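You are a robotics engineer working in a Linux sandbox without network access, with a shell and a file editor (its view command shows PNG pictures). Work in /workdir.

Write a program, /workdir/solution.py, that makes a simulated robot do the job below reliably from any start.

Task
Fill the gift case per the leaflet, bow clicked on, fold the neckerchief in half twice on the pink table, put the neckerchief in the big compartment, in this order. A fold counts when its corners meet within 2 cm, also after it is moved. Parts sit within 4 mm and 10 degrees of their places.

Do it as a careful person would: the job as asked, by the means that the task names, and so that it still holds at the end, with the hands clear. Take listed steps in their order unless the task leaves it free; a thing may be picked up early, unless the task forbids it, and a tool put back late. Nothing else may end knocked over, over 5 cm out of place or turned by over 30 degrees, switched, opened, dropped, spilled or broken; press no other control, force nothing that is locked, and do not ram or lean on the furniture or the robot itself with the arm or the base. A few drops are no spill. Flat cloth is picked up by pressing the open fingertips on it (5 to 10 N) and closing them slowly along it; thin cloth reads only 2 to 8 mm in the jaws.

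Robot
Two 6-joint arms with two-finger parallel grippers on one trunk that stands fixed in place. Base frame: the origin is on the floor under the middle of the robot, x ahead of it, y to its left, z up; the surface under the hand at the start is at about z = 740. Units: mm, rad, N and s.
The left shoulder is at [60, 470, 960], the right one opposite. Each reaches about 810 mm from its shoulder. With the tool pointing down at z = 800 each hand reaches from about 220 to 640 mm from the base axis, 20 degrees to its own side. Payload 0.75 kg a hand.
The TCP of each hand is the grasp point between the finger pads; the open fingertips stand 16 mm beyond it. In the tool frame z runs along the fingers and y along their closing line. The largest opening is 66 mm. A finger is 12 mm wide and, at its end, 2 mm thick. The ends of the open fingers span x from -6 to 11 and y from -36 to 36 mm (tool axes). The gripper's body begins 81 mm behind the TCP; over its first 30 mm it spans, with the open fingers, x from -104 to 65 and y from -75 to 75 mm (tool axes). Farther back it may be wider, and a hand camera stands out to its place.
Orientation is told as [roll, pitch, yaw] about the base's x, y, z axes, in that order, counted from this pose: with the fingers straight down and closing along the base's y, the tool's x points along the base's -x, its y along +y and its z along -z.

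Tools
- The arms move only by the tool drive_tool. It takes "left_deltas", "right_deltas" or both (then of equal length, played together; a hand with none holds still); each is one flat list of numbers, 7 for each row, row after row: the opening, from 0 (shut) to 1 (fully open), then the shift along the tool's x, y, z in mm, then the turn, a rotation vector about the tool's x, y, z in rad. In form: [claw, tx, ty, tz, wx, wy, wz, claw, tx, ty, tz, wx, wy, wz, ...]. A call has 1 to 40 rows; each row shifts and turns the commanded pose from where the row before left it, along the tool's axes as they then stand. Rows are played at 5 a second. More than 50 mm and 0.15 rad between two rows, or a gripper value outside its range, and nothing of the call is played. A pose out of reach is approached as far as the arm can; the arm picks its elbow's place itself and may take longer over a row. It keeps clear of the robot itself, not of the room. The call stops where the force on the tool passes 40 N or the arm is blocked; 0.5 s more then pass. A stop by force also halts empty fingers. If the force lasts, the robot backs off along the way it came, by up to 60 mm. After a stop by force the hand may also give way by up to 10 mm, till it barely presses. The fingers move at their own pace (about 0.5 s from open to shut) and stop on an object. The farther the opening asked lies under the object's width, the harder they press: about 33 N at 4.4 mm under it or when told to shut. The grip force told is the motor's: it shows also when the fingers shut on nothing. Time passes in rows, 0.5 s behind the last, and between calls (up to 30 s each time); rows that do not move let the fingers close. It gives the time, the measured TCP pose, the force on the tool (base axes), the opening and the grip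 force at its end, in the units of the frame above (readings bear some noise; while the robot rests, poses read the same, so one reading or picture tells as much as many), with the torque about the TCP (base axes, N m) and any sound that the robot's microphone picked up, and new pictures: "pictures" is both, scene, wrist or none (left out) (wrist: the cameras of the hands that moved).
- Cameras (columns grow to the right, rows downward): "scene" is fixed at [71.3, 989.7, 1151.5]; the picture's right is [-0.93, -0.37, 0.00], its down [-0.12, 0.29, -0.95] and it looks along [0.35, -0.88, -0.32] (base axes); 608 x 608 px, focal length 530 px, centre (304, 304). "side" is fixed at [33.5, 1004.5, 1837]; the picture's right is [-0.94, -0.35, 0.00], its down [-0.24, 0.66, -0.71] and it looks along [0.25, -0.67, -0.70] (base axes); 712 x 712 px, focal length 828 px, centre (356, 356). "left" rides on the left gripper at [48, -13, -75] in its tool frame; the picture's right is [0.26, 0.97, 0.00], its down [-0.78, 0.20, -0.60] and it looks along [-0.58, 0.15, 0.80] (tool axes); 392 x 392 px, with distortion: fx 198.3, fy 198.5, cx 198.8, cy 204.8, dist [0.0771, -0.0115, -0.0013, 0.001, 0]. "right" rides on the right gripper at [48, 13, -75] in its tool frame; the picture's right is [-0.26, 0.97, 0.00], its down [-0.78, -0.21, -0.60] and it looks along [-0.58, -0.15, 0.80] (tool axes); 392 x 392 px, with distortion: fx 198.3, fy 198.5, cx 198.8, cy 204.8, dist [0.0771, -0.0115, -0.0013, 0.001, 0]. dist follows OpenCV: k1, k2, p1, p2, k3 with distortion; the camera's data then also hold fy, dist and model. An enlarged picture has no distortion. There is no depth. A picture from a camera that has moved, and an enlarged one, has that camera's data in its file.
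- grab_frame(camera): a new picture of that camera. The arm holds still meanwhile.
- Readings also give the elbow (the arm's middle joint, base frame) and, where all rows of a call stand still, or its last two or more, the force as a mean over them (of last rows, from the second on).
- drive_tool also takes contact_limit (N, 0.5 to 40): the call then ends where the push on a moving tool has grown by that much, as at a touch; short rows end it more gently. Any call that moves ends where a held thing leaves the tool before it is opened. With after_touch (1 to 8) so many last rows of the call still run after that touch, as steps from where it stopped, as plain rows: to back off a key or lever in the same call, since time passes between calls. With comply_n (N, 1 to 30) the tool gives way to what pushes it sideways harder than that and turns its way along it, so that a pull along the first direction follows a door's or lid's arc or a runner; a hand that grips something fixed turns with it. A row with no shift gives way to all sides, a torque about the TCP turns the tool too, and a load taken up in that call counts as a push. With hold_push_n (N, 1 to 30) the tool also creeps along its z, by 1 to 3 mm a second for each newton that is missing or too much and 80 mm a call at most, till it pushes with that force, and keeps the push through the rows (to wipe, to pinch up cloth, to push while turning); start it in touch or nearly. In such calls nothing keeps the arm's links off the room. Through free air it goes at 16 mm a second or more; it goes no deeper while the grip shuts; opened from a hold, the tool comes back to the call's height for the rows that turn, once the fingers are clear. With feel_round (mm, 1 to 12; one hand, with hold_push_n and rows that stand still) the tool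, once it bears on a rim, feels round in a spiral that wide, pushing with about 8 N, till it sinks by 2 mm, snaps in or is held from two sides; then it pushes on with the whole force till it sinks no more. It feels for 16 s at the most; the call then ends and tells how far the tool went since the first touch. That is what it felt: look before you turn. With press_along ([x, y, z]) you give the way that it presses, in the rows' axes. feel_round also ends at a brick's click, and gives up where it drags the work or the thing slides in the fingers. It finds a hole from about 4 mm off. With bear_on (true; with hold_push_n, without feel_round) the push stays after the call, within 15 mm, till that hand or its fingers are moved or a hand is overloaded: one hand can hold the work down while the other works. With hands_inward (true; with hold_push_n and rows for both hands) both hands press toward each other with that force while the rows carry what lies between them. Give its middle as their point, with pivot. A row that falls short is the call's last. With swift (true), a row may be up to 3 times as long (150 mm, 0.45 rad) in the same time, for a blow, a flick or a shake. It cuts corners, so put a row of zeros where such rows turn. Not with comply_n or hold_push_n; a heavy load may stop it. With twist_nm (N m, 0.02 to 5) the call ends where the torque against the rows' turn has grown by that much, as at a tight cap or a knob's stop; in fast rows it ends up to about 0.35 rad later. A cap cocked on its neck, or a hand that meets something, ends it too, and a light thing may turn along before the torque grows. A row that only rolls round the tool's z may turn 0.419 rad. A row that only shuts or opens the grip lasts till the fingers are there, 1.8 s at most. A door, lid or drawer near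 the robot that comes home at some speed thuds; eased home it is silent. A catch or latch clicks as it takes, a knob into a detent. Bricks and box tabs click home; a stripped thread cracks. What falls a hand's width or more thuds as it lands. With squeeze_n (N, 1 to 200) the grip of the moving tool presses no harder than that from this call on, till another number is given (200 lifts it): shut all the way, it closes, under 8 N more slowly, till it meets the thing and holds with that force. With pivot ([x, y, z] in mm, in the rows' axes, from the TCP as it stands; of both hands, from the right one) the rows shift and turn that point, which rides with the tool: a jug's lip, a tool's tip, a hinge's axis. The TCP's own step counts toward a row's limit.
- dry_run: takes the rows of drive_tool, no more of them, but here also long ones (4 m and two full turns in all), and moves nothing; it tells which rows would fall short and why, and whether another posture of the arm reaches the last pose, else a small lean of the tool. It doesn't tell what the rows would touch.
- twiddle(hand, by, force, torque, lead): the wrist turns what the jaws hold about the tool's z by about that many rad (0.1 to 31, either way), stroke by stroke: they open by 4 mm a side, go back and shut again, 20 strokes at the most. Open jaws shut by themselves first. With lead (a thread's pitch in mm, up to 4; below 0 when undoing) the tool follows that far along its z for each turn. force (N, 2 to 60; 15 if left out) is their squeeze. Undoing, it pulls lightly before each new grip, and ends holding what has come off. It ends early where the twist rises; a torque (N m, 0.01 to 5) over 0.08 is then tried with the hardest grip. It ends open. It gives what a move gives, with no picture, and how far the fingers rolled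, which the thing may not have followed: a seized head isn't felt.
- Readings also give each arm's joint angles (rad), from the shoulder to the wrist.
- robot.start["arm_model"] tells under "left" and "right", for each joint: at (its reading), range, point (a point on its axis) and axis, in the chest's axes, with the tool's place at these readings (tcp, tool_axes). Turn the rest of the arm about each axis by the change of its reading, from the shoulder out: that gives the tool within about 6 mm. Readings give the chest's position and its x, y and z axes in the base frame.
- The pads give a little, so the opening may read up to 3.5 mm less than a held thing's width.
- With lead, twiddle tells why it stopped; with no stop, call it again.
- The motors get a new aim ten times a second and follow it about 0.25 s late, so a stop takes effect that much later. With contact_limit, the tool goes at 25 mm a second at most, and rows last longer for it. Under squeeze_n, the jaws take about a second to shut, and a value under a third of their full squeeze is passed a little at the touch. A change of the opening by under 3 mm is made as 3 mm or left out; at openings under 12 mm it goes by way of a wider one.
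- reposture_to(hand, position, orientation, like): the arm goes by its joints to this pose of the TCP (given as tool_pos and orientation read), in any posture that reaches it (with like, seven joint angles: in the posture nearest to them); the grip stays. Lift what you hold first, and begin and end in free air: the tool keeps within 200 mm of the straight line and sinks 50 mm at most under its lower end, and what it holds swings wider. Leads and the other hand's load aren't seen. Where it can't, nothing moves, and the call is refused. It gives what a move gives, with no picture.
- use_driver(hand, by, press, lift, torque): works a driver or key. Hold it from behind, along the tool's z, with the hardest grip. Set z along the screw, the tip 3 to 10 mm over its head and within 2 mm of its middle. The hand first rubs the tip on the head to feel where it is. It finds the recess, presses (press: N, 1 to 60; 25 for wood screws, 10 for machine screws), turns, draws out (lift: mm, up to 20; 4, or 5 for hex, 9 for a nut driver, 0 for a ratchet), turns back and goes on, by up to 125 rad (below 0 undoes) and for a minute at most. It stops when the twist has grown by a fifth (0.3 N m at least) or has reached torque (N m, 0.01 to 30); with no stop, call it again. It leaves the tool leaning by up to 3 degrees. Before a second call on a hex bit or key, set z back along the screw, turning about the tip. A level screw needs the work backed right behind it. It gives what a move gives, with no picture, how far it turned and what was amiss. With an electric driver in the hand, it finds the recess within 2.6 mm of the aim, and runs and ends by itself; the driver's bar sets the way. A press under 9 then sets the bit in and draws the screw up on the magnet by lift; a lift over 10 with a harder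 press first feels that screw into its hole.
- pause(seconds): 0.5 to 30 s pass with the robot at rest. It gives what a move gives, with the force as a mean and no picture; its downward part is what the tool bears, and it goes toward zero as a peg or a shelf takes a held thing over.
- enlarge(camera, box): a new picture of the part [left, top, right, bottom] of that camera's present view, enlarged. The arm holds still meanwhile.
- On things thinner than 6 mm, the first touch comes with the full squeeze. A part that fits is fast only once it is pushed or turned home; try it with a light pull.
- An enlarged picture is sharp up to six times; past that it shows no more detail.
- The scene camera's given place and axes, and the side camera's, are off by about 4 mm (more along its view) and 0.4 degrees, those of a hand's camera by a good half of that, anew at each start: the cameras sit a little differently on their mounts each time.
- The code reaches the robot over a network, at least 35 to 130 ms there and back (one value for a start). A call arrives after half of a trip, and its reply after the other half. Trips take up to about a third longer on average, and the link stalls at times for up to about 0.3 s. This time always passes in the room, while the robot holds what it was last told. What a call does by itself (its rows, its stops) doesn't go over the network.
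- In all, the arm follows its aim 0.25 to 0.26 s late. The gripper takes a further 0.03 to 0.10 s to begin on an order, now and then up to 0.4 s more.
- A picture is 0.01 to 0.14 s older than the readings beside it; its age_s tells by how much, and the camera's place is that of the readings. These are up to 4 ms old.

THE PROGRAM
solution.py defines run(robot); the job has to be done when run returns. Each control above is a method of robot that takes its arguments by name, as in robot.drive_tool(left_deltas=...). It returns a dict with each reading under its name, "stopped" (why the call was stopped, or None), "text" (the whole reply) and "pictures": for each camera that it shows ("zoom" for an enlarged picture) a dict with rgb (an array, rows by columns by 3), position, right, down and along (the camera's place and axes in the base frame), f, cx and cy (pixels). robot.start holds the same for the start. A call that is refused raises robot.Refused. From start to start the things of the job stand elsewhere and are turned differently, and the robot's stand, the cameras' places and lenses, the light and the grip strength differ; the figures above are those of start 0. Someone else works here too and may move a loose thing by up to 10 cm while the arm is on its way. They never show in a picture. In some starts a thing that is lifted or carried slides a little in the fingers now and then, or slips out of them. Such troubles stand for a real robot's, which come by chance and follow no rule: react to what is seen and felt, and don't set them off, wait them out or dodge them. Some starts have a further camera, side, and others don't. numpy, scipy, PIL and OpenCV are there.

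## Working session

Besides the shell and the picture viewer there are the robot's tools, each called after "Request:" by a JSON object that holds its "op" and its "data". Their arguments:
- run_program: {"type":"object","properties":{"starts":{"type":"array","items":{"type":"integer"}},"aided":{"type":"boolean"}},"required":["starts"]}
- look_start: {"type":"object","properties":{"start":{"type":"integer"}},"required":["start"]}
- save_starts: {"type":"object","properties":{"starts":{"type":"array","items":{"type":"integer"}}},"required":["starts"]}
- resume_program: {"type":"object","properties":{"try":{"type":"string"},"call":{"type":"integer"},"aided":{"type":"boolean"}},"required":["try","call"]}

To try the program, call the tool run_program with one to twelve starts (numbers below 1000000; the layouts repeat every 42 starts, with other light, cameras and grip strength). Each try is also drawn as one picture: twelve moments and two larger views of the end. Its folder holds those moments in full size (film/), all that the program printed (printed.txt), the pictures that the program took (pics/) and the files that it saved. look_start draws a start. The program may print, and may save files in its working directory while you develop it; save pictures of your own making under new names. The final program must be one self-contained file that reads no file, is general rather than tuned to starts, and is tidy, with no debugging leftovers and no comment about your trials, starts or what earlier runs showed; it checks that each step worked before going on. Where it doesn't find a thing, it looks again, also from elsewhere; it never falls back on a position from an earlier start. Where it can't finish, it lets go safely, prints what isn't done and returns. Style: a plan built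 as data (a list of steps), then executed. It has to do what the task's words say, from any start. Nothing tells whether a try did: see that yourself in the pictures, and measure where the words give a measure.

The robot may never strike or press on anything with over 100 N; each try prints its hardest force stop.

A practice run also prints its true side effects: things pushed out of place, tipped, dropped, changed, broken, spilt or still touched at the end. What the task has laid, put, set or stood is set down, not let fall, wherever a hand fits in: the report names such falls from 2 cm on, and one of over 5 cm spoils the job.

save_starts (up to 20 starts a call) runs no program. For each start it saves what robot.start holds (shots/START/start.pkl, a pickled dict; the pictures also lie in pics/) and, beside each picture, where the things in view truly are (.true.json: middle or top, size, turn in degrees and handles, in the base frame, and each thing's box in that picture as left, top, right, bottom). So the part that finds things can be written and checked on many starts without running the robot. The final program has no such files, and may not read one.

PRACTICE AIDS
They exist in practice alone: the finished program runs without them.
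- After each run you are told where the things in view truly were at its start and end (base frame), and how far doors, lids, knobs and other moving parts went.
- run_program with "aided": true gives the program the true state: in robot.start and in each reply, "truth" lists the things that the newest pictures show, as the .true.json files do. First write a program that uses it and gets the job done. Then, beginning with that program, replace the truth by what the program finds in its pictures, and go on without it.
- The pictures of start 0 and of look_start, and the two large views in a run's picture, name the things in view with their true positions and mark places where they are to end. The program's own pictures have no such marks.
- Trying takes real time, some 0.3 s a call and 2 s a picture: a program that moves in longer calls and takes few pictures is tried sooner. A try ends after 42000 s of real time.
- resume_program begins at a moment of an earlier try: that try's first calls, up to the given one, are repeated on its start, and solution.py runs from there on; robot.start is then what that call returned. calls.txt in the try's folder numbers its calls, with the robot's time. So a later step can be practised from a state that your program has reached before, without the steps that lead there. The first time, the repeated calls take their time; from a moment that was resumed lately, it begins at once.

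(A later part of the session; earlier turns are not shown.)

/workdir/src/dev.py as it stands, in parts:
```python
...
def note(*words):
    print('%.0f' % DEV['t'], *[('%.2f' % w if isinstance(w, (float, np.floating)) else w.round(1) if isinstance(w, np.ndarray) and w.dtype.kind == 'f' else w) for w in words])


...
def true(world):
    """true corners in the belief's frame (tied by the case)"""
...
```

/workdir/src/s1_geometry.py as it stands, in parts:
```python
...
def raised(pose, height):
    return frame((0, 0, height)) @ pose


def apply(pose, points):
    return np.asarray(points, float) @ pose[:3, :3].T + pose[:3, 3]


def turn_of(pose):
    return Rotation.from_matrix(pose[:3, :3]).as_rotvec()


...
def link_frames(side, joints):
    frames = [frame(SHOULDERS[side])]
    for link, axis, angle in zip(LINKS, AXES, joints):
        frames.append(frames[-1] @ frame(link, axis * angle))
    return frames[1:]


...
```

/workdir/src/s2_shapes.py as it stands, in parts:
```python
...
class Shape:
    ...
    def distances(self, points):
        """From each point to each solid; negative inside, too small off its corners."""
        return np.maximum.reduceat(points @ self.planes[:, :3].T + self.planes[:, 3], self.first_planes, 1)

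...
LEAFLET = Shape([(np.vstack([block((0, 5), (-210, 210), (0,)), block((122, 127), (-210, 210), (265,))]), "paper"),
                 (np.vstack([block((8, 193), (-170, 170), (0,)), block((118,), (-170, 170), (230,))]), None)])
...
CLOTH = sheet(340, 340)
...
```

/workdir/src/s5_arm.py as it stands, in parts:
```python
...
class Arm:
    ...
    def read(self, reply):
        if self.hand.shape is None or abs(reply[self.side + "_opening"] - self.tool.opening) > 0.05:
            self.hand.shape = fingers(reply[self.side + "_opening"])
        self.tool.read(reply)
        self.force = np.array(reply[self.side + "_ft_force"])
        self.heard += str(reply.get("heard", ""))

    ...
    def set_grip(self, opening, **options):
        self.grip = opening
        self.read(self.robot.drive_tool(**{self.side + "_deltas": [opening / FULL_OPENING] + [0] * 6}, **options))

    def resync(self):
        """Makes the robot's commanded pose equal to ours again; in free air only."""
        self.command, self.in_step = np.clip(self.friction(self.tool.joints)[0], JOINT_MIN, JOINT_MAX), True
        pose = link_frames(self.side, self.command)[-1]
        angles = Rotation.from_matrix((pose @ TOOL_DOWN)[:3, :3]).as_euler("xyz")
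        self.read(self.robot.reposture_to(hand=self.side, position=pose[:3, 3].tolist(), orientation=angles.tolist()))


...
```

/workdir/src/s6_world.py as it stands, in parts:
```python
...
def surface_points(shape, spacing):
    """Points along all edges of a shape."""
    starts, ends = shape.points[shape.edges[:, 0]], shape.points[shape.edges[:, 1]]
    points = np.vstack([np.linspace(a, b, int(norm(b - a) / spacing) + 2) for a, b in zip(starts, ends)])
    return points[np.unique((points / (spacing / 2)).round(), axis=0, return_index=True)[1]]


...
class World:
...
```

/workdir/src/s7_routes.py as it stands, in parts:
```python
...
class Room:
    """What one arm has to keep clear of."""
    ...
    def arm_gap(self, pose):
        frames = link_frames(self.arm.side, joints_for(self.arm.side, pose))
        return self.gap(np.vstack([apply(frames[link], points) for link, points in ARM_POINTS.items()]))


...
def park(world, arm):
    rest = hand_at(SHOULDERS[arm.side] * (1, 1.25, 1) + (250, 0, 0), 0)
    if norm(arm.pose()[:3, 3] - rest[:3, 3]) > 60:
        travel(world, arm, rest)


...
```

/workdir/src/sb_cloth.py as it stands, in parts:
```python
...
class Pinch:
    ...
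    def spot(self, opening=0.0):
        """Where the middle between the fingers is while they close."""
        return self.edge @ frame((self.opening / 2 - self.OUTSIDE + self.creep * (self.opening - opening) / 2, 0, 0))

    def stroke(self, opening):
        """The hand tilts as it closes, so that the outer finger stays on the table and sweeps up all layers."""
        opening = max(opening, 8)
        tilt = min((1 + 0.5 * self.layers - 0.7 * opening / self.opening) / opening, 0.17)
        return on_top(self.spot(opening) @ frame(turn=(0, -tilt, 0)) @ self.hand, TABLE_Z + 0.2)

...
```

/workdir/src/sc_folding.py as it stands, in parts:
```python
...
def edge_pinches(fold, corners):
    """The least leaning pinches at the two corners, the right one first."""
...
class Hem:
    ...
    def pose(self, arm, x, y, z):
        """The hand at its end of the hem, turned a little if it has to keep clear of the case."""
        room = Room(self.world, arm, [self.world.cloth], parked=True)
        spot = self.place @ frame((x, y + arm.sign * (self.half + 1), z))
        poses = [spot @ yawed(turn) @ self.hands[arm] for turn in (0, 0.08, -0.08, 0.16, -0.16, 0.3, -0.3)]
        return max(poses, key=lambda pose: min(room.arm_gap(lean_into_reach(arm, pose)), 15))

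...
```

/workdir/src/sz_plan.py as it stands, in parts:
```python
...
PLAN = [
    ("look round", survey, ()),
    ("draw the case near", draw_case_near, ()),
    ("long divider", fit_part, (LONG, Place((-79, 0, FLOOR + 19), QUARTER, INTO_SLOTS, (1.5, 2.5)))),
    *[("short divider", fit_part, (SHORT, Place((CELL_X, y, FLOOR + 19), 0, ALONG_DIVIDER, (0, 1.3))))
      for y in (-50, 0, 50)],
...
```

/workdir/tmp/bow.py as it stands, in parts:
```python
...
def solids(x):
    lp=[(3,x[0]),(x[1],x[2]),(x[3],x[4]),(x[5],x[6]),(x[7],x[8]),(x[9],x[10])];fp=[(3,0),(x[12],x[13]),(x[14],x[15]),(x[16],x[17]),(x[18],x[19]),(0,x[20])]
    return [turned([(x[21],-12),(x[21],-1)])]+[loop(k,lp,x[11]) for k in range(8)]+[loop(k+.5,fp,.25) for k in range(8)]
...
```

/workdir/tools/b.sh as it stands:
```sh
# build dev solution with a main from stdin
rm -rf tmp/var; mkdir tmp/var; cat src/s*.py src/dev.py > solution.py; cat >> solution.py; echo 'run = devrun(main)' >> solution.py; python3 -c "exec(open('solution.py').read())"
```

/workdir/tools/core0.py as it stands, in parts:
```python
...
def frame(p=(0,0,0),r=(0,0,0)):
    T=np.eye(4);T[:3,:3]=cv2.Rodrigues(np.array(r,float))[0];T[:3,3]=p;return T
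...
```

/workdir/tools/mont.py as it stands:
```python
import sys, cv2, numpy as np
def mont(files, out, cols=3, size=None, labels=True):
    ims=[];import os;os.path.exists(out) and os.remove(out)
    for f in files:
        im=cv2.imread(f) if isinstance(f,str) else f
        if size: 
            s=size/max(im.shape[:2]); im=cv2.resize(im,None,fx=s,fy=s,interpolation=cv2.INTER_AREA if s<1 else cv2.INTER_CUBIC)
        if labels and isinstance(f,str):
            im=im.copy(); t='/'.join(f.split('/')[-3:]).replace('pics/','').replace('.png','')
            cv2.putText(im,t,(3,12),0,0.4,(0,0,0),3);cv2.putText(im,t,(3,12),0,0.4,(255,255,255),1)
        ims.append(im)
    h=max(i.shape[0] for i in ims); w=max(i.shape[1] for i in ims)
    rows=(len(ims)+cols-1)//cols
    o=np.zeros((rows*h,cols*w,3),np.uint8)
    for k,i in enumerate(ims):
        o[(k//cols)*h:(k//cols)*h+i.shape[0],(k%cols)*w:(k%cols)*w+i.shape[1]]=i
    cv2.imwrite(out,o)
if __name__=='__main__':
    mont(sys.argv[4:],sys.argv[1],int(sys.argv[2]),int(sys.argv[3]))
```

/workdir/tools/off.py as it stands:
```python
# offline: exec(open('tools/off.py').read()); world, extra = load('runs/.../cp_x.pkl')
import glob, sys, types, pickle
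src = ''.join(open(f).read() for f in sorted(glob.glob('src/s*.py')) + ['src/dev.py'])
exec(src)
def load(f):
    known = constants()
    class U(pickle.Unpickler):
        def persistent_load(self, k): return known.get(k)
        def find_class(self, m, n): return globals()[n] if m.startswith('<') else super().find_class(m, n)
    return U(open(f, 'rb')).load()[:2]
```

View /workdir/tmp/m.png

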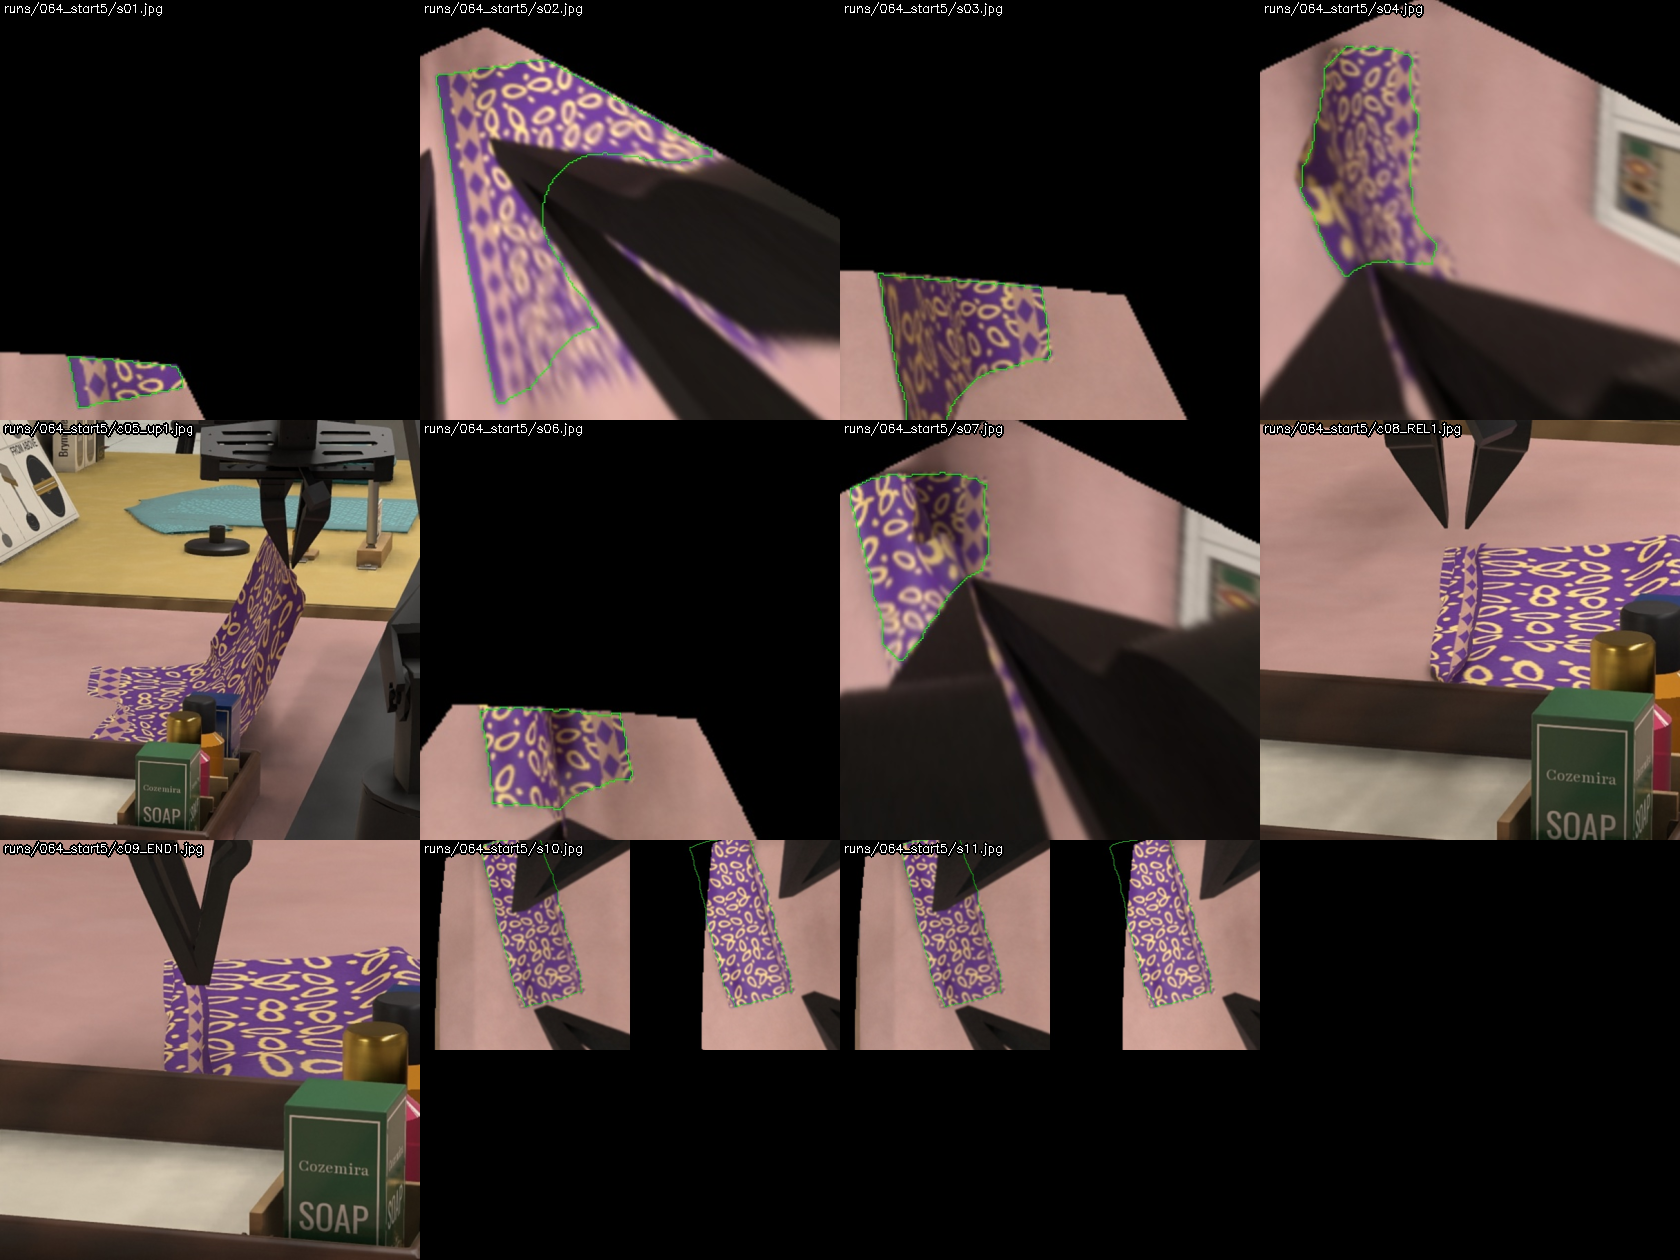

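```bash
cd /workdir && python3 - <<'EOF'
import pickle,numpy as np
L=pickle.load(open('runs/064_start5/log.pkl','rb'))
t=0;last=None
for i,(n,k,r) in enumerate(L):
    t=r.get('time_s',t)
    for x in r.get('truth') or []:
        if x['name']=='neckerchief' and (x['own_corners']!=last):
            last=x['own_corners']; print(i,round(t),k.get('camera'),np.array(last,int).tolist(),x.get('top_z'),x.get('lies_open'),x['centre'][2])
EOF
ls runs/064_start5/pics | grep -v json | tail -62 | tr '\n' ' '; ls runs/064_start5/film
```

```text
0 0 None [[268, -151, 740], [256, -491, 740], [596, -503, 740], [608, -163, 740]] 740.0 1.0 740.0
391 464 None [[269, -151, 740], [256, -490, 740], [596, -503, 740], [608, -163, 740]] 740.0 1.0 740.0
392 465 None [[269, -151, 740], [257, -490, 740], [596, -503, 740], [609, -163, 740]] 740.0 1.0 740.0
393 469 None [[294, -130, 740], [343, -465, 740], [664, -422, 740], [617, -116, 740]] 740.0 0.94 740.0
394 471 None [[292, -130, 740], [342, -466, 740], [664, -422, 740], [617, -116, 740]] 740.0 0.94 740.0
404 483 None [[291, -133, 740], [351, -468, 740], [664, -421, 740], [617, -115, 740]] 740.0 0.93 740.0
405 485 None [[290, -133, 740], [347, -469, 740], [664, -422, 740], [617, -115, 740]] 740.0 0.94 740.0
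415 497 None [[290, -136, 740], [352, -470, 740], [664, -422, 740], [617, -115, 740]] 740.0 0.93 740.0
416 499 None [[289, -136, 740], [349, -471, 740], [664, -422, 740], [616, -114, 740]] 740.0 0.94 740.0
436 527 None [[288, -136, 740], [349, -471, 740], [664, -421, 740], [616, -114, 740]] 740.0 0.94 740.0
437 531 None [[300, -138, 742], [361, -464, 745], [640, -427, 740], [593, -118, 740]] 757.0 0.85 741.0
438 532 None [[306, -136, 758], [364, -464, 761], [640, -427, 740], [593, -118, 740]] 770.0 0.83 743.0
439 532 side [[306, -137, 759], [363, -464, 761], [640, -427, 740], [593, -118, 740]] 769.0 0.83 743.0
440 534 None [[306, -137, 795], [365, -464, 794], [632, -430, 740], [585, -122, 740]] 804.0 0.8 752.0
441 536 None [[298, -104, 864], [360, -432, 865], [565, -419, 740], [533, -108, 740]] 871.0 0.64 778.0
442 539 None [[300, -101, 948], [361, -432, 954], [488, -422, 740], [433, -113, 740]] 954.0 0.37 831.0
443 539 right [[300, -101, 949], [361, -432, 954], [486, -423, 740], [433, -113, 740]] 954.0 0.37 832.0
447 542 None [[244, -124, 904], [309, -453, 904], [487, -424, 740], [420, -118, 740]] 904.0 0.52 800.0
448 542 side [[244, -124, 904], [309, -453, 904], [487, -424, 740], [421, -118, 740]] 904.0 0.52 800.0
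450 544 None [[311, -109, 877], [375, -440, 880], [487, -424, 740], [421, -118, 740]] 880.0 0.43 786.0
451 547 None [[360, -103, 841], [425, -432, 844], [487, -424, 740], [421, -118, 740]] 844.0 0.39 769.0
453 547 left [[360, -104, 841], [425, -432, 844], [487, -424, 740], [421, -118, 740]] 844.0 0.39 769.0
456 550 None [[387, -100, 796], [461, -426, 799], [487, -424, 740], [421, -118, 740]] 799.0 0.39 753.0
457 552 None [[403, -98, 767], [474, -424, 768], [487, -424, 740], [421, -118, 740]] 771.0 0.4 746.0
458 553 None [[402, -95, 743], [477, -421, 747], [488, -422, 740], [420, -118, 740]] 757.0 0.41 742.0
459 554 None [[401, -96, 741], [475, -418, 748], [489, -422, 740], [419, -118, 740]] 757.0 0.41 742.0
460 557 None [[409, -96, 753], [465, -420, 744], [489, -422, 740], [418, -117, 740]] 757.0 0.41 742.0
467 571 None [[407, -96, 751], [465, -420, 744], [489, -422, 740], [418, -118, 740]] 757.0 0.41 742.0
468 573 None [[403, -97, 748], [464, -421, 744], [488, -423, 740], [420, -118, 740]] 757.0 0.41 742.0
469 575 None [[403, -98, 748], [464, -421, 744], [488, -423, 740], [420, -118, 740]] 757.0 0.41 742.0
470 579 None [[393, -48, 747], [471, -368, 744], [494, -371, 740], [410, -68, 740]] 757.0 0.41 742.0
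471 581 None [[399, -46, 751], [471, -368, 744], [494, -371, 740], [410, -68, 740]] 757.0 0.41 742.0
379_zoom.png 380_zoom.png 384_scene.png 385_side.png 386_left.png 388_zoom.png 389_zoom.png 390_zoom.png 397_zoom.png 398_zoom.png 399_zoom.png 407_zoom.png 408_zoom.png 409_zoom.png 415_zoom.png 416_zoom.png 417_zoom.png 422_zoom.png 423_zoom.png 424_zoom.png 433_zoom.png 434_zoom.png 435_zoom.png 444_zoom.png 445_zoom.png 446_zoom.png 456_zoom.png 457_zoom.png 458_zoom.png 460_right.png 461_side.png 463_left.png 464_side.png 478_side.png 482_right.png 483_left.png 484_side.png 485_side.png 487_side.png 488_zoom.png 492_right.png 493_left.png 494_side.png 495_side.png 502_side.png 503_side.png 504_zoom.png 513_side.png 514_side.png 515_zoom.png 517_right.png 519_right.png 521_right.png 523_right.png 525_right.png 527_right.png 529_right.png 531_right.png 533_right.png 536_right.png 538_right.png 540_right.png 00_0s.png
01_36s.png
02_75s.png
03_101s.png
04_137s.png
05_186s.png
06_252s.png
07_324s.png
08_404s.png
09_464s.png
10_544s.png
11_610s.png
```

```bash
cd /workdir && python3 tools/mont.py tmp/m.png 3 520 runs/064_start5/pics/{408,409,416,417,435}_zoom.png runs/064_start5/pics/487_side.png; python3 - <<'EOF'
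import pickle,numpy as np
L=pickle.load(open('runs/064_start5/log.pkl','rb'))
for i in range(389,395):
    n,k,r=L[i]; print(i,n,r.get('time_s'),r.get('right_tool_pos'),r.get('right_orientation'),r.get('right_ft_force'),len(k.get('right_deltas',[]))//7)
EOF
```

```text
389 drive_tool 459.9 [434.6, -328.6, 806.6] [0.031, 0.012, -0.073] [-0.2, -0.1, 1.1] 7
390 drive_tool 462.1 [435.4, -327.8, 765.3] [0.031, 0.014, -0.084] [0.5, 0.1, -0.1] 7
391 drive_tool 463.7 [435.7, -328.4, 756.5] [0.023, 0.009, -0.077] [-3.0, -1.5, 5.2] 5
392 drive_tool 465.3 [436.5, -328.4, 756.5] [0.024, 0.005, -0.075] [-0.7, -0.9, 3.4] 5
393 drive_tool 468.7 [491.3, -273.8, 757.0] [0.028, -0.002, 0.211] [-3.8, -3.6, 4.8] 14
394 drive_tool 470.7 [490.6, -273.1, 817.2] [0.03, 0.0, 0.22] [1.1, 0.8, -2.4] 7
```

View /workdir/tmp/m.png

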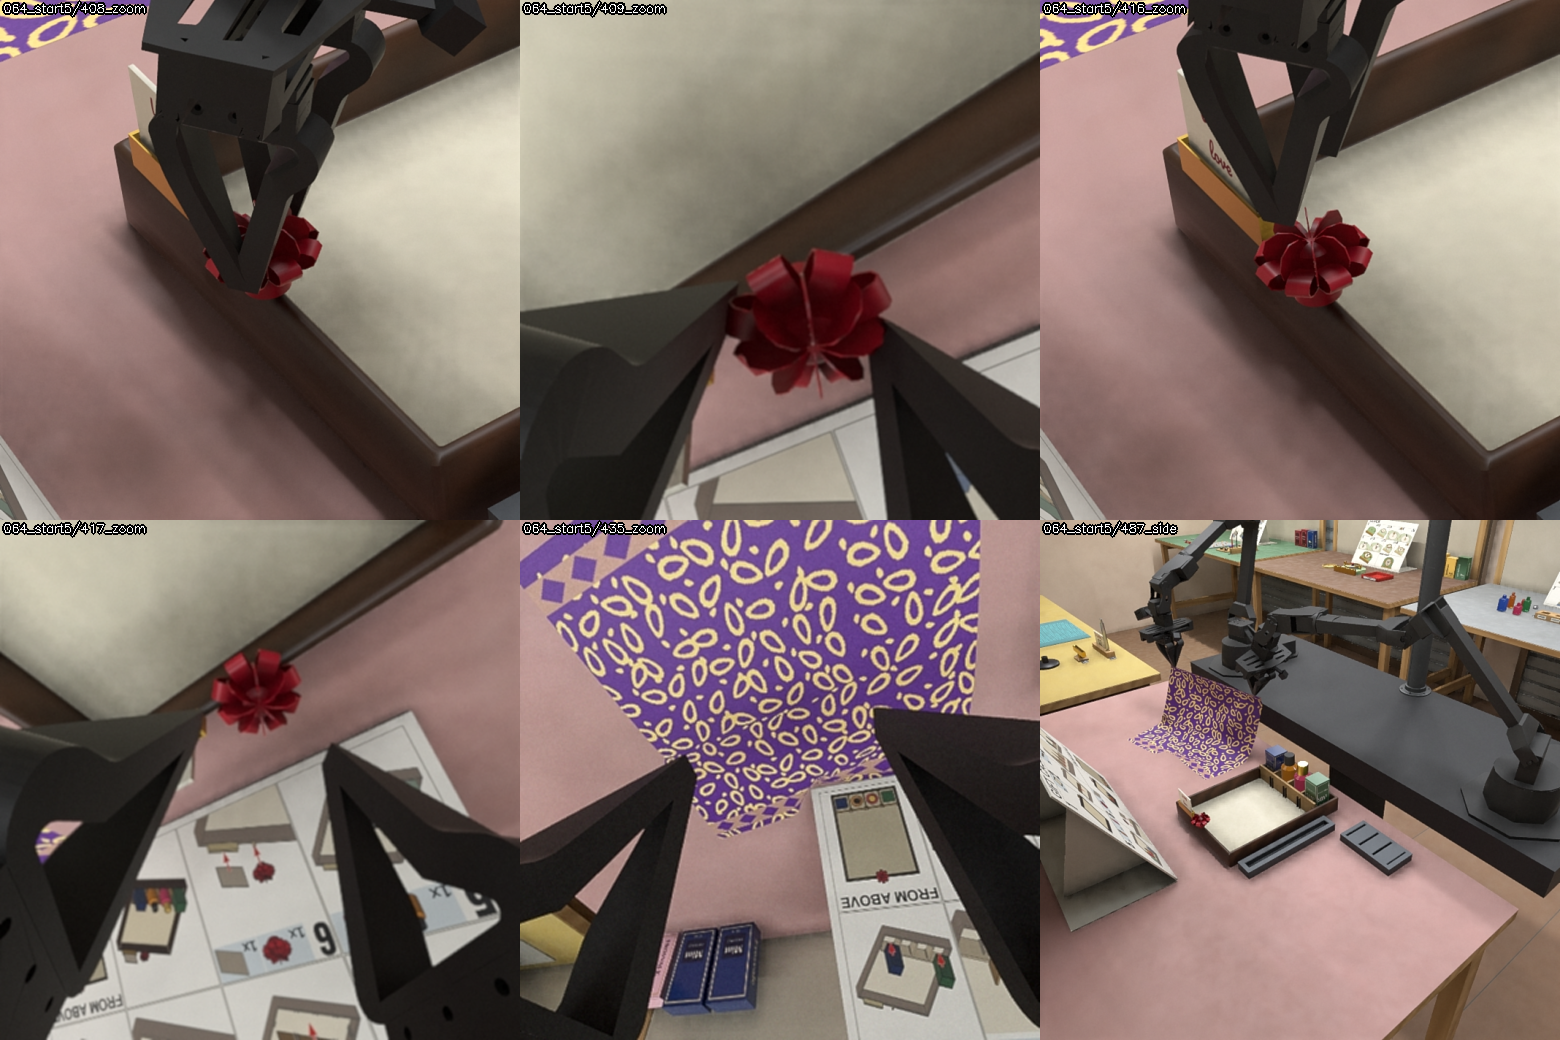

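```bash
cd /workdir && grep -n -A2 "^LEAFLET" src/s2_shapes.py; cat > tmp/t.py <<'EOF'
exec(open('tools/off.py').read())
import json
world, _ = load('runs/064_start0/cp_fold1.pkl')
out=[]
for s in range(32):
    L=None
    for f in glob.glob(f'shots/{s}/pics/*.true.json'):
        d=json.load(open(f)); d=d if isinstance(d,list) else d.get('things',d)
        for t in d:
            if t['name']=='gift case leaflet': L=t
    if not L:
        for f in glob.glob(f'runs/*_start{s}/log.pkl')[-3:]:
            for n,k,r in pickle.load(open(f,'rb')):
                for t in r.get('truth') or []:
                    if t['name']=='gift case leaflet': L=t
    if L:
        P=frame((*L['centre'][:2],740),(0,0,np.radians(L['yaw']+90)))
        g=[]
        for x,yaw in ((286,0.22),(276,0.1),(272,0)):
            pts=apply(frame((x,-145,742),(0,0,yaw))@frame((170,-170,0)),surface_points(CLOTH,10))
            g.append(int(LEAFLET.distances(apply(inv(P),pts)).min()))
        out.append((g,s,L['centre'][:2],L['yaw']))
for o in sorted(out): print(o)
print(L['size'])
print([ (n.name,n.pose()[:3,3].round()) for n in world.things if n.name=='leaflet'])
EOF
python3 tmp/t.py; grep -h -o -E "MISSING [a-z]+|leaflet @[^;]*" runs/06[34]*/out.txt
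```

```text
130:LEAFLET = Shape([(np.vstack([block((0, 5), (-210, 210), (0,)), block((122, 127), (-210, 210), (265,))]), "paper"),
131-                 (np.vstack([block((8, 193), (-170, 170), (0,)), block((118,), (-170, 170), (230,))]), None)])
132-TABLE = Shape([(block((205, 955), (-900, 900), (TABLE_Z - 40, TABLE_Z)), "table")])
leaflet @[663.  64. 740.] 18
leaflet @[700.  55. 740.] 11
leaflet @[715. -44. 740.] 11
leaflet @[694.  25. 740.] 7
leaflet @[705.  -1. 740.] -4
leaflet @[691. -92. 740.] 11
leaflet @[679. -20. 740.] -0
leaflet @[692. 196. 740.] -13
leaflet @[700.  55. 740.] 11
leaflet @[681. -60. 740.] 10
leaflet @[622. -71. 740.] -3
leaflet @[662.  66. 740.] 18Traceback (most recent call last):
  File "/workdir/tmp/t.py", line 13, in <module>
    for n,k,r in pickle.load(open(f,'rb')):
        ^^^^^
ValueError: too many values to unpack (expected 3)
```

```bash
cd /workdir && sed -i "s/for n,k,r in pickle.load(open(f,'rb')):/for r in [e[-1] for e in pickle.load(open(f,'rb')) if isinstance(e,tuple) and isinstance(e[-1],dict)]:/; s/np.radians(L\['yaw'\]+90)))/np.radians(L['yaw']+90)))@frame((-92,0,0))/" tmp/t.py; python3 tmp/t.py
```

```text
([-2, -2, -2], 9, [721.0, -24.0], -98.0)
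([-2, -2, 0], 5, [714.0, -75.0], -93.0)
([-2, -2, 0], 17, [695.0, -72.0], -89.0)
([-2, 1, 8], 18, [720.0, 29.0], -92.0)
([0, 21, 55], 25, [717.0, 114.0], -94.0)
([11, 25, 32], 31, [755.0, 51.0], -94.0)
([20, 44, 60], 0, [770.0, -20.0], -90.0)
([20, 48, 63], 6, [770.0, -54.0], -88.0)
([24, 49, 64], 24, [772.0, -15.0], -89.0)
([27, 49, 62], 26, [795.0, -8.0], -95.0)
([30, 52, 58], 10, [748.0, 20.0], -83.0)
([43, 67, 73], 7, [771.0, -46.0], -81.0)
([45, 64, 77], 4, [793.0, 43.0], -91.0)
([46, 59, 64], 2, [779.0, 111.0], -91.0)
([46, 73, 90], 1, [800.0, -11.0], -89.0)
([52, 87, 102], 15, [812.0, -68.0], -87.0)
([54, 72, 80], 3, [781.0, -74.0], -79.0)
([62, 86, 92], 23, [784.0, 36.0], -83.0)
([67, 107, 141], 13, [780.0, 177.0], -103.0)
([68, 90, 97], 19, [787.0, 34.0], -82.0)
([75, 89, 100], 11, [750.0, 93.0], -73.0)
([84, 97, 105], 20, [766.0, 148.0], -79.0)
([84, 102, 109], 22, [805.0, -26.0], -79.0)
([91, 105, 113], 21, [790.0, 73.0], -79.0)
[420.0, 193.0, 265.0]
[('leaflet', array([679., -23., 740.]))]
```

```bash
cd /workdir && cat > tmp/x3.py <<'EOF'
def main(robot):
    world = World(robot)
    for arm in world.arms.values():
        arm.resync(); park(world, arm); arm.set_grip(34)
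    fold = PLAN[12][2][0]
    for yaw in (0.22, 0.1, 0, -0.1):
        C = frame((290, -145, 740), (0, 0, yaw))
        ps = edge_pinches(fold, {a: C @ frame((0, -340 * (a.sign < 0), 0)) for a in world.arms.values()})
        for arm, p in ps.items():
            P = p.stroke(34); P = frame((310 - p.spot(34)[0, 3], 0, 0)) @ P
            poses = [link_frames(arm.side, arm.command)[-1], raised(P, 100), P] + [frame((-3 * k, 0, 0)) @ P for k in range(1, 30)]
            rows = [[34 / 66, *(inv(a) @ b)[:3, 3], *turn_of(inv(a) @ b)] for a, b in zip(poses, poses[1:])]
            r = robot.dry_run(**{arm.side + '_deltas': np.ravel(rows).tolist()})
            room = Room(world, arm, parked=True); room.solids = room.solids[1:]
            note(yaw, arm.side, np.arccos(-P[2, 2]), [(310 - 3 * k, int(room.arm_gap(poses[2 + k]))) for k in range(5, 30, 5)], r['text'][:330].replace('\n', ' | '))
EOF
cat tmp/x3.py | sh tools/b.sh
```

```text
(no output)
```

Request:
{"op": "run_program", "data": {"starts": [17], "aided": true}}

```text
start 17: the program ran to its end; ended at 12 s after 14 calls; force stops 0; side effects: none; picture: runs/065_start17/film.png
truly, at the start (base frame, mm): long divider middle [415.0, 202.0, 765.0], turned 0.0 degrees; short divider middle [285.0, 333.0, 765.0], turned -90.0 degrees; short divider middle [285.0, 297.0, 765.0], turned -90.0 degrees; short divider middle [285.0, 261.0, 765.0], turned -90.0 degrees; greeting card middle [285.0, 369.0, 767.0], turned 0.0 degrees; soap box middle [437.0, 489.0, 779.0], turned 96.0 degrees; rose water bottle middle [450.0, 307.0, 785.0], turned -84.0 degrees; amber oil bottle middle [458.0, 409.0, 785.0], turned 64.0 degrees; incense box middle [650.0, 324.0, 779.0], turned 66.0 degrees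; red bow middle [556.0, 283.0, 752.0], turned -3.0 degrees; neckerchief middle [465.0, -291.0, 740.0], its own corners [[280.0, -138.0, 740.0], [313.0, -476.0, 740.0], [651.0, -443.0, 740.0], [618.0, -106.0, 743.0]], 100% lying open; pink table top [580.0, -70.0, 740.0], turned -90.0 degrees; big compartment top [447.0, 45.0, 746.0], turned -90.0 degrees; gift case middle [415.0, 45.0, 765.0], turned -90.0 degrees; gift case leaflet middle [695.0, -72.0, 873.0], turned -89.0 degrees
truly, at the end (base frame, mm): long divider middle [415.0, 202.0, 765.0], turned 0.0 degrees; short divider middle [285.0, 333.0, 765.0], turned -90.0 degrees; short divider middle [285.0, 297.0, 765.0], turned -90.0 degrees; short divider middle [285.0, 261.0, 765.0], turned -90.0 degrees; greeting card middle [285.0, 369.0, 767.0], turned 0.0 degrees; soap box middle [437.0, 489.0, 779.0], turned 96.0 degrees; rose water bottle middle [450.0, 307.0, 785.0], turned -84.0 degrees; amber oil bottle middle [458.0, 409.0, 785.0], turned 64.0 degrees; incense box middle [650.0, 324.0, 779.0], turned 66.0 degrees; red bow middle [556.0, 283.0, 752.0], turned -3.0 degrees; neckerchief middle [465.0, -291.0, 740.0], its own corners [[280.0, -138.0, 740.0], [313.0, -476.0, 740.0], [651.0, -443.0, 740.0], [618.0, -106.0, 743.0]], 100% lying open; pink table top [580.0, -70.0, 740.0], turned -90.0 degrees; big compartment top [447.0, 45.0, 746.0], turned -90.0 degrees
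```

```bash
cd /workdir && cat runs/065*/out.txt; grep -n -B1 -A8 "^ARM_SHAPES" src/s2_shapes.py
```

```text
10 0.22 right 0.02 [(295, 30), (280, 30), (265, 18), (250, 3), (235, -11)] right hand would fall short: row 22, 23, 24, 25, 26, 27, 28, 29, 30, 31 (row 22: the arm would meet the robot's body; short by 5.0 mm and 0.0 rad; no clear posture reaches the last pose from here; it does with the tool turned by [-0.122, 0.506, 0.0] rad about the base axes)
10 0.22 left 0.47 [(295, 30), (280, 22), (265, 7), (250, -6), (235, -20)] left hand would fall short: row 18, 19, 20, 21, 22, 23, 24, 25, 26, 27, 28, 29, 30, 31 (row 18: the arm would meet the robot's body; short by 4.0 mm and 0.0 rad; no clear posture reaches the last pose from here)
10 0.10 right 0.02 [(295, 30), (280, 30), (265, 19), (250, 5), (235, -9)] right hand would fall short: row 21, 22, 23, 24, 25, 26, 27, 28, 29, 30, 31 (row 21: the arm would meet the robot's body; short by 3.0 mm and 0.0 rad; no clear posture reaches the last pose from here; it does with the tool turned by [-0.052, 0.524, 0.0] rad about the base axes)
10 0.10 left 0.49 [(295, 30), (280, 30), (265, 15), (250, 0), (235, -13)] left hand would fall short: row 20, 21, 22, 23, 24, 25, 26, 27, 28, 29, 30, 31 (row 20: the arm would meet the robot's body; short by 5.0 mm and 0.0 rad; no clear posture reaches the last pose from here)
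10 0 right 0.02 [(295, 30), (280, 30), (265, 22), (250, 7), (235, -7)] right hand would fall short: row 22, 23, 24, 25, 26, 27, 28, 29, 30, 31 (row 22: the arm would meet the robot's body; short by 6.0 mm and 0.0 rad; no clear posture reaches the last pose from here; it does with the tool turned by [0.0, 0.524, 0.0] rad about the base axes)
10 0 left 0.51 [(295, 30), (280, 30), (265, 22), (250, 7), (235, -7)] left hand would fall short: row 22, 23, 24, 25, 26, 27, 28, 29, 30, 31 (row 22: the arm would meet the robot's body; short by 6.0 mm and 0.0 rad; no clear posture reaches the last pose from here)
10 -0.10 right 0.02 [(295, 30), (280, 30), (265, 18), (250, 4), (235, -10)] right hand would fall short: row 21, 22, 23, 24, 25, 26, 27, 28, 29, 30, 31 (row 21: the arm would meet the robot's body; short by 5.0 mm and 0.0 rad; no clear posture reaches the last pose from here; it does with the tool turned by [0.052, 0.524, 0.0] rad about the base axes)
10 -0.10 left 0.54 [(295, 30), (280, 30), (265, 24), (250, 9), (235, -5)] left hand would fall short: row 23, 24, 25, 26, 27, 28, 29, 30, 31 (row 23: the arm would meet the robot's body; short by 6.0 mm and 0.0 rad; no clear posture reaches the last pose from here; it does with the tool turned by [-0.332, 0.349, -0.192] rad about the base axes)
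real 10.300491571426392 cpu 0.55093488
148-# The arm's bulk, by the link that carries it.
149:ARM_SHAPES = {1: Shape([(block((-35, 35), (-50, 50), (-120, 80)), None), (block((-20, 20), (-25, 25), (0, 300)), None)]),
150-              3: Shape([(block((-28, 28), (-48, 48), (-25, 110)), None), (block((-24, 24), (-30, 30), (110, 315)), None)]),
151-              5: Shape([(block((-33, 33), (-80, 80), (-102, -70)), None), (block((-28, 28), (-32, 32), (-205, -102)), None),
152-                        (block((-118, -25), (-26, 26), (-148, -97)), None), (block((49, 70), (-25, 25), (-102, -76)), None)])}
```

```bash
cd /workdir && python3 - <<'EOF'
import pickle,numpy as np,glob
L=pickle.load(open('runs/064_start53/log.pkl','rb'))
i=next(i for i,(n,k,r) in enumerate(L) if r.get('stopped') and 'force' in r['text'].split('stopped')[1][:90])
for j in range(i-2,i+3):
    n,k,r=L[j]; print(j,n,r.get('time_s'),[len(v)//7 for v in k.values() if isinstance(v,list)])
    for s in ('right','left'): print('   ',s,*[r.get(s+'_'+x) for x in ('tool_pos','orientation','ft_force','torque','opening','finger_force')])
    print('   ',[np.array(x['own_corners'],int).tolist() for x in r.get('truth') or [] if x['name']=='neckerchief'])
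print(L[i][2]['text'][:400])
# forces at the end of all gathers
for f in sorted(glob.glob('runs/06[2-4]*/log.pkl')):
    L=pickle.load(open(f,'rb'))
    print(f[5:17],[(r['right_ft_force'],r['left_ft_force']) for n,k,r in L if k.get('squeeze_n')==200 and 'left_deltas' in k and 'right_deltas' in k][-1:])
EOF
grep -l "passed its limit" runs/0[3-6]*/out.txt
```

```text
590 drive_tool 730.4 [5]
    right [326.5, -277.3, 757.8] [0.031, 0.019, -1.44] [1.5, -0.1, 16.2] [-0.13, 0.41, 0.03] 37.6 0.1
    left [308.8, -154.3, 760.9] [-0.082, -0.436, -1.169] [0.1, -0.2, 0.4] [0.13, -0.01, -0.02] 38.0 0.0
    [[[644, -230, 744], [324, -298, 741], [316, -294, 740], [648, -222, 740]]]
591 drive_tool 731.9 [5]
    right [326.5, -277.3, 757.7] [0.031, 0.019, -1.44] [2.1, 1.1, 17.3] [-0.08, 0.39, 0.05] 37.5 0.0
    left [309.1, -154.1, 759.6] [-0.087, -0.434, -1.155] [-1.3, 4.3, 12.1] [-0.14, 0.09, 0.01] 38.0 0.1
    [[[644, -230, 744], [324, -298, 741], [316, -293, 740], [648, -222, 740]]]
592 drive_tool 734.7 [15, 15]
    right [313.1, -280.7, 757.8] [0.098, 0.002, -1.4] [-0.3, -0.7, 3.3] [0.09, -0.11, 0.03] 1.9 8.2
    left [303.0, -154.0, 758.8] [0.028, -0.447, -1.227] [1.6, -1.2, 4.2] [0.14, -0.07, 0.0] 1.6 22.0
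    [[[611, -246, 745], [308, -286, 746], [317, -289, 741], [614, -239, 740]]]
593 drive_tool 735.7 [2, 2]
    right [313.7, -279.9, 758.0] [0.101, 0.002, -1.398] [-1.0, -1.3, 2.5] [-0.05, 0.01, 0.05] 1.9 8.3
    left [300.3, -159.4, 767.9] [0.023, -0.456, -1.227] [-0.7, 2.8, 1.9] [0.06, 0.07, 0.02] 1.6 21.3
    [[[611, -245, 745], [309, -285, 747], [318, -288, 741], [614, -238, 740]]]
594 drive_tool 736.8 [2, 2]
    right [313.5, -279.8, 757.9] [0.099, 0.003, -1.401] [-0.3, -0.7, 0.9] [0.01, -0.01, 0.02] 15.9 0.1
    left [300.3, -159.4, 767.9] [0.023, -0.456, -1.227] [-1.9, 4.4, 1.1] [0.12, 0.02, 0.02] 15.7 0.1
    [[[611, -244, 745], [302, -291, 746], [313, -291, 743], [615, -237, 740]]]
time_s: 734.7
left_tool_pos: [303.0, -154.0, 758.8]
left_orientation: [0.028, -0.447, -1.227]
left_ft_force: [1.6, -1.2, 4.2]
left_torque: [0.14, -0.07, 0.0]
left_opening: 1.6
left_finger_force: 22.0
left_joint angles: [1.204, 1.143, 0.0, 0.737, -0.024, 0.815, -0.005]
left_elbow: [167.1, 192.2, 1029.9]
right_tool_pos: [313.1, -280.7, 757.8]
right_orientation: [0.098, 0.002, -1.4]
right_ft_force: [
062_start1/l [([-0.2, 1.6, 4.6], [0.0, -7.5, 4.1])]
062_start15/ [([1.1, 2.4, 4.5], [1.1, -3.4, 5.6])]
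062_start19/ [([0.0, 0.4, 6.3], [0.9, -6.8, 3.6])]
062_start20/ [([0.7, 1.6, 4.4], [0.1, -5.5, 3.9])]
062_start22/ [([0.4, 2.0, 7.1], [0.8, -2.5, 0.7])]
062_start7/l [([0.5, 1.3, 4.3], [-1.7, 1.3, 3.6])]
063_start11/ [([0.6, 2.5, 3.9], [1.3, -6.0, 4.7])]
063_start21/ [([1.3, 0.6, 2.8], [1.3, -3.0, 2.2])]
063_start22/ [([-0.2, 0.4, 6.2], [0.7, -5.5, 4.4])]
063_start23/ [([1.5, 1.7, -0.8], [1.8, -4.3, -0.3])]
063_start26/ [([0.1, 1.4, 4.1], [1.4, -4.2, 2.4])]
063_start3/l [([1.3, 0.5, 4.2], [-0.4, 0.5, 4.1])]
064_start0/l [([0.9, 1.1, 2.7], [1.4, -5.4, 3.9])]
064_start13/ [([0.3, -0.1, 3.9], [1.7, -7.1, 5.0])]
064_start21/ [([-0.3, 0.1, 6.7], [0.7, -5.6, 5.8])]
064_start49/ [([-0.5, 1.2, 5.8], [1.1, -4.0, 6.1])]
064_start5/l [([1.7, -0.7, 3.7], [1.7, -6.8, 2.0])]
064_start53/ [([-1.0, 0.8, 4.9], [0.3, -3.4, 4.2])]
runs/031_start15/out.txt
runs/038_start1/out.txt
runs/041_start1/out.txt
runs/044_start15/out.txt
runs/064_start53/out.txt
```

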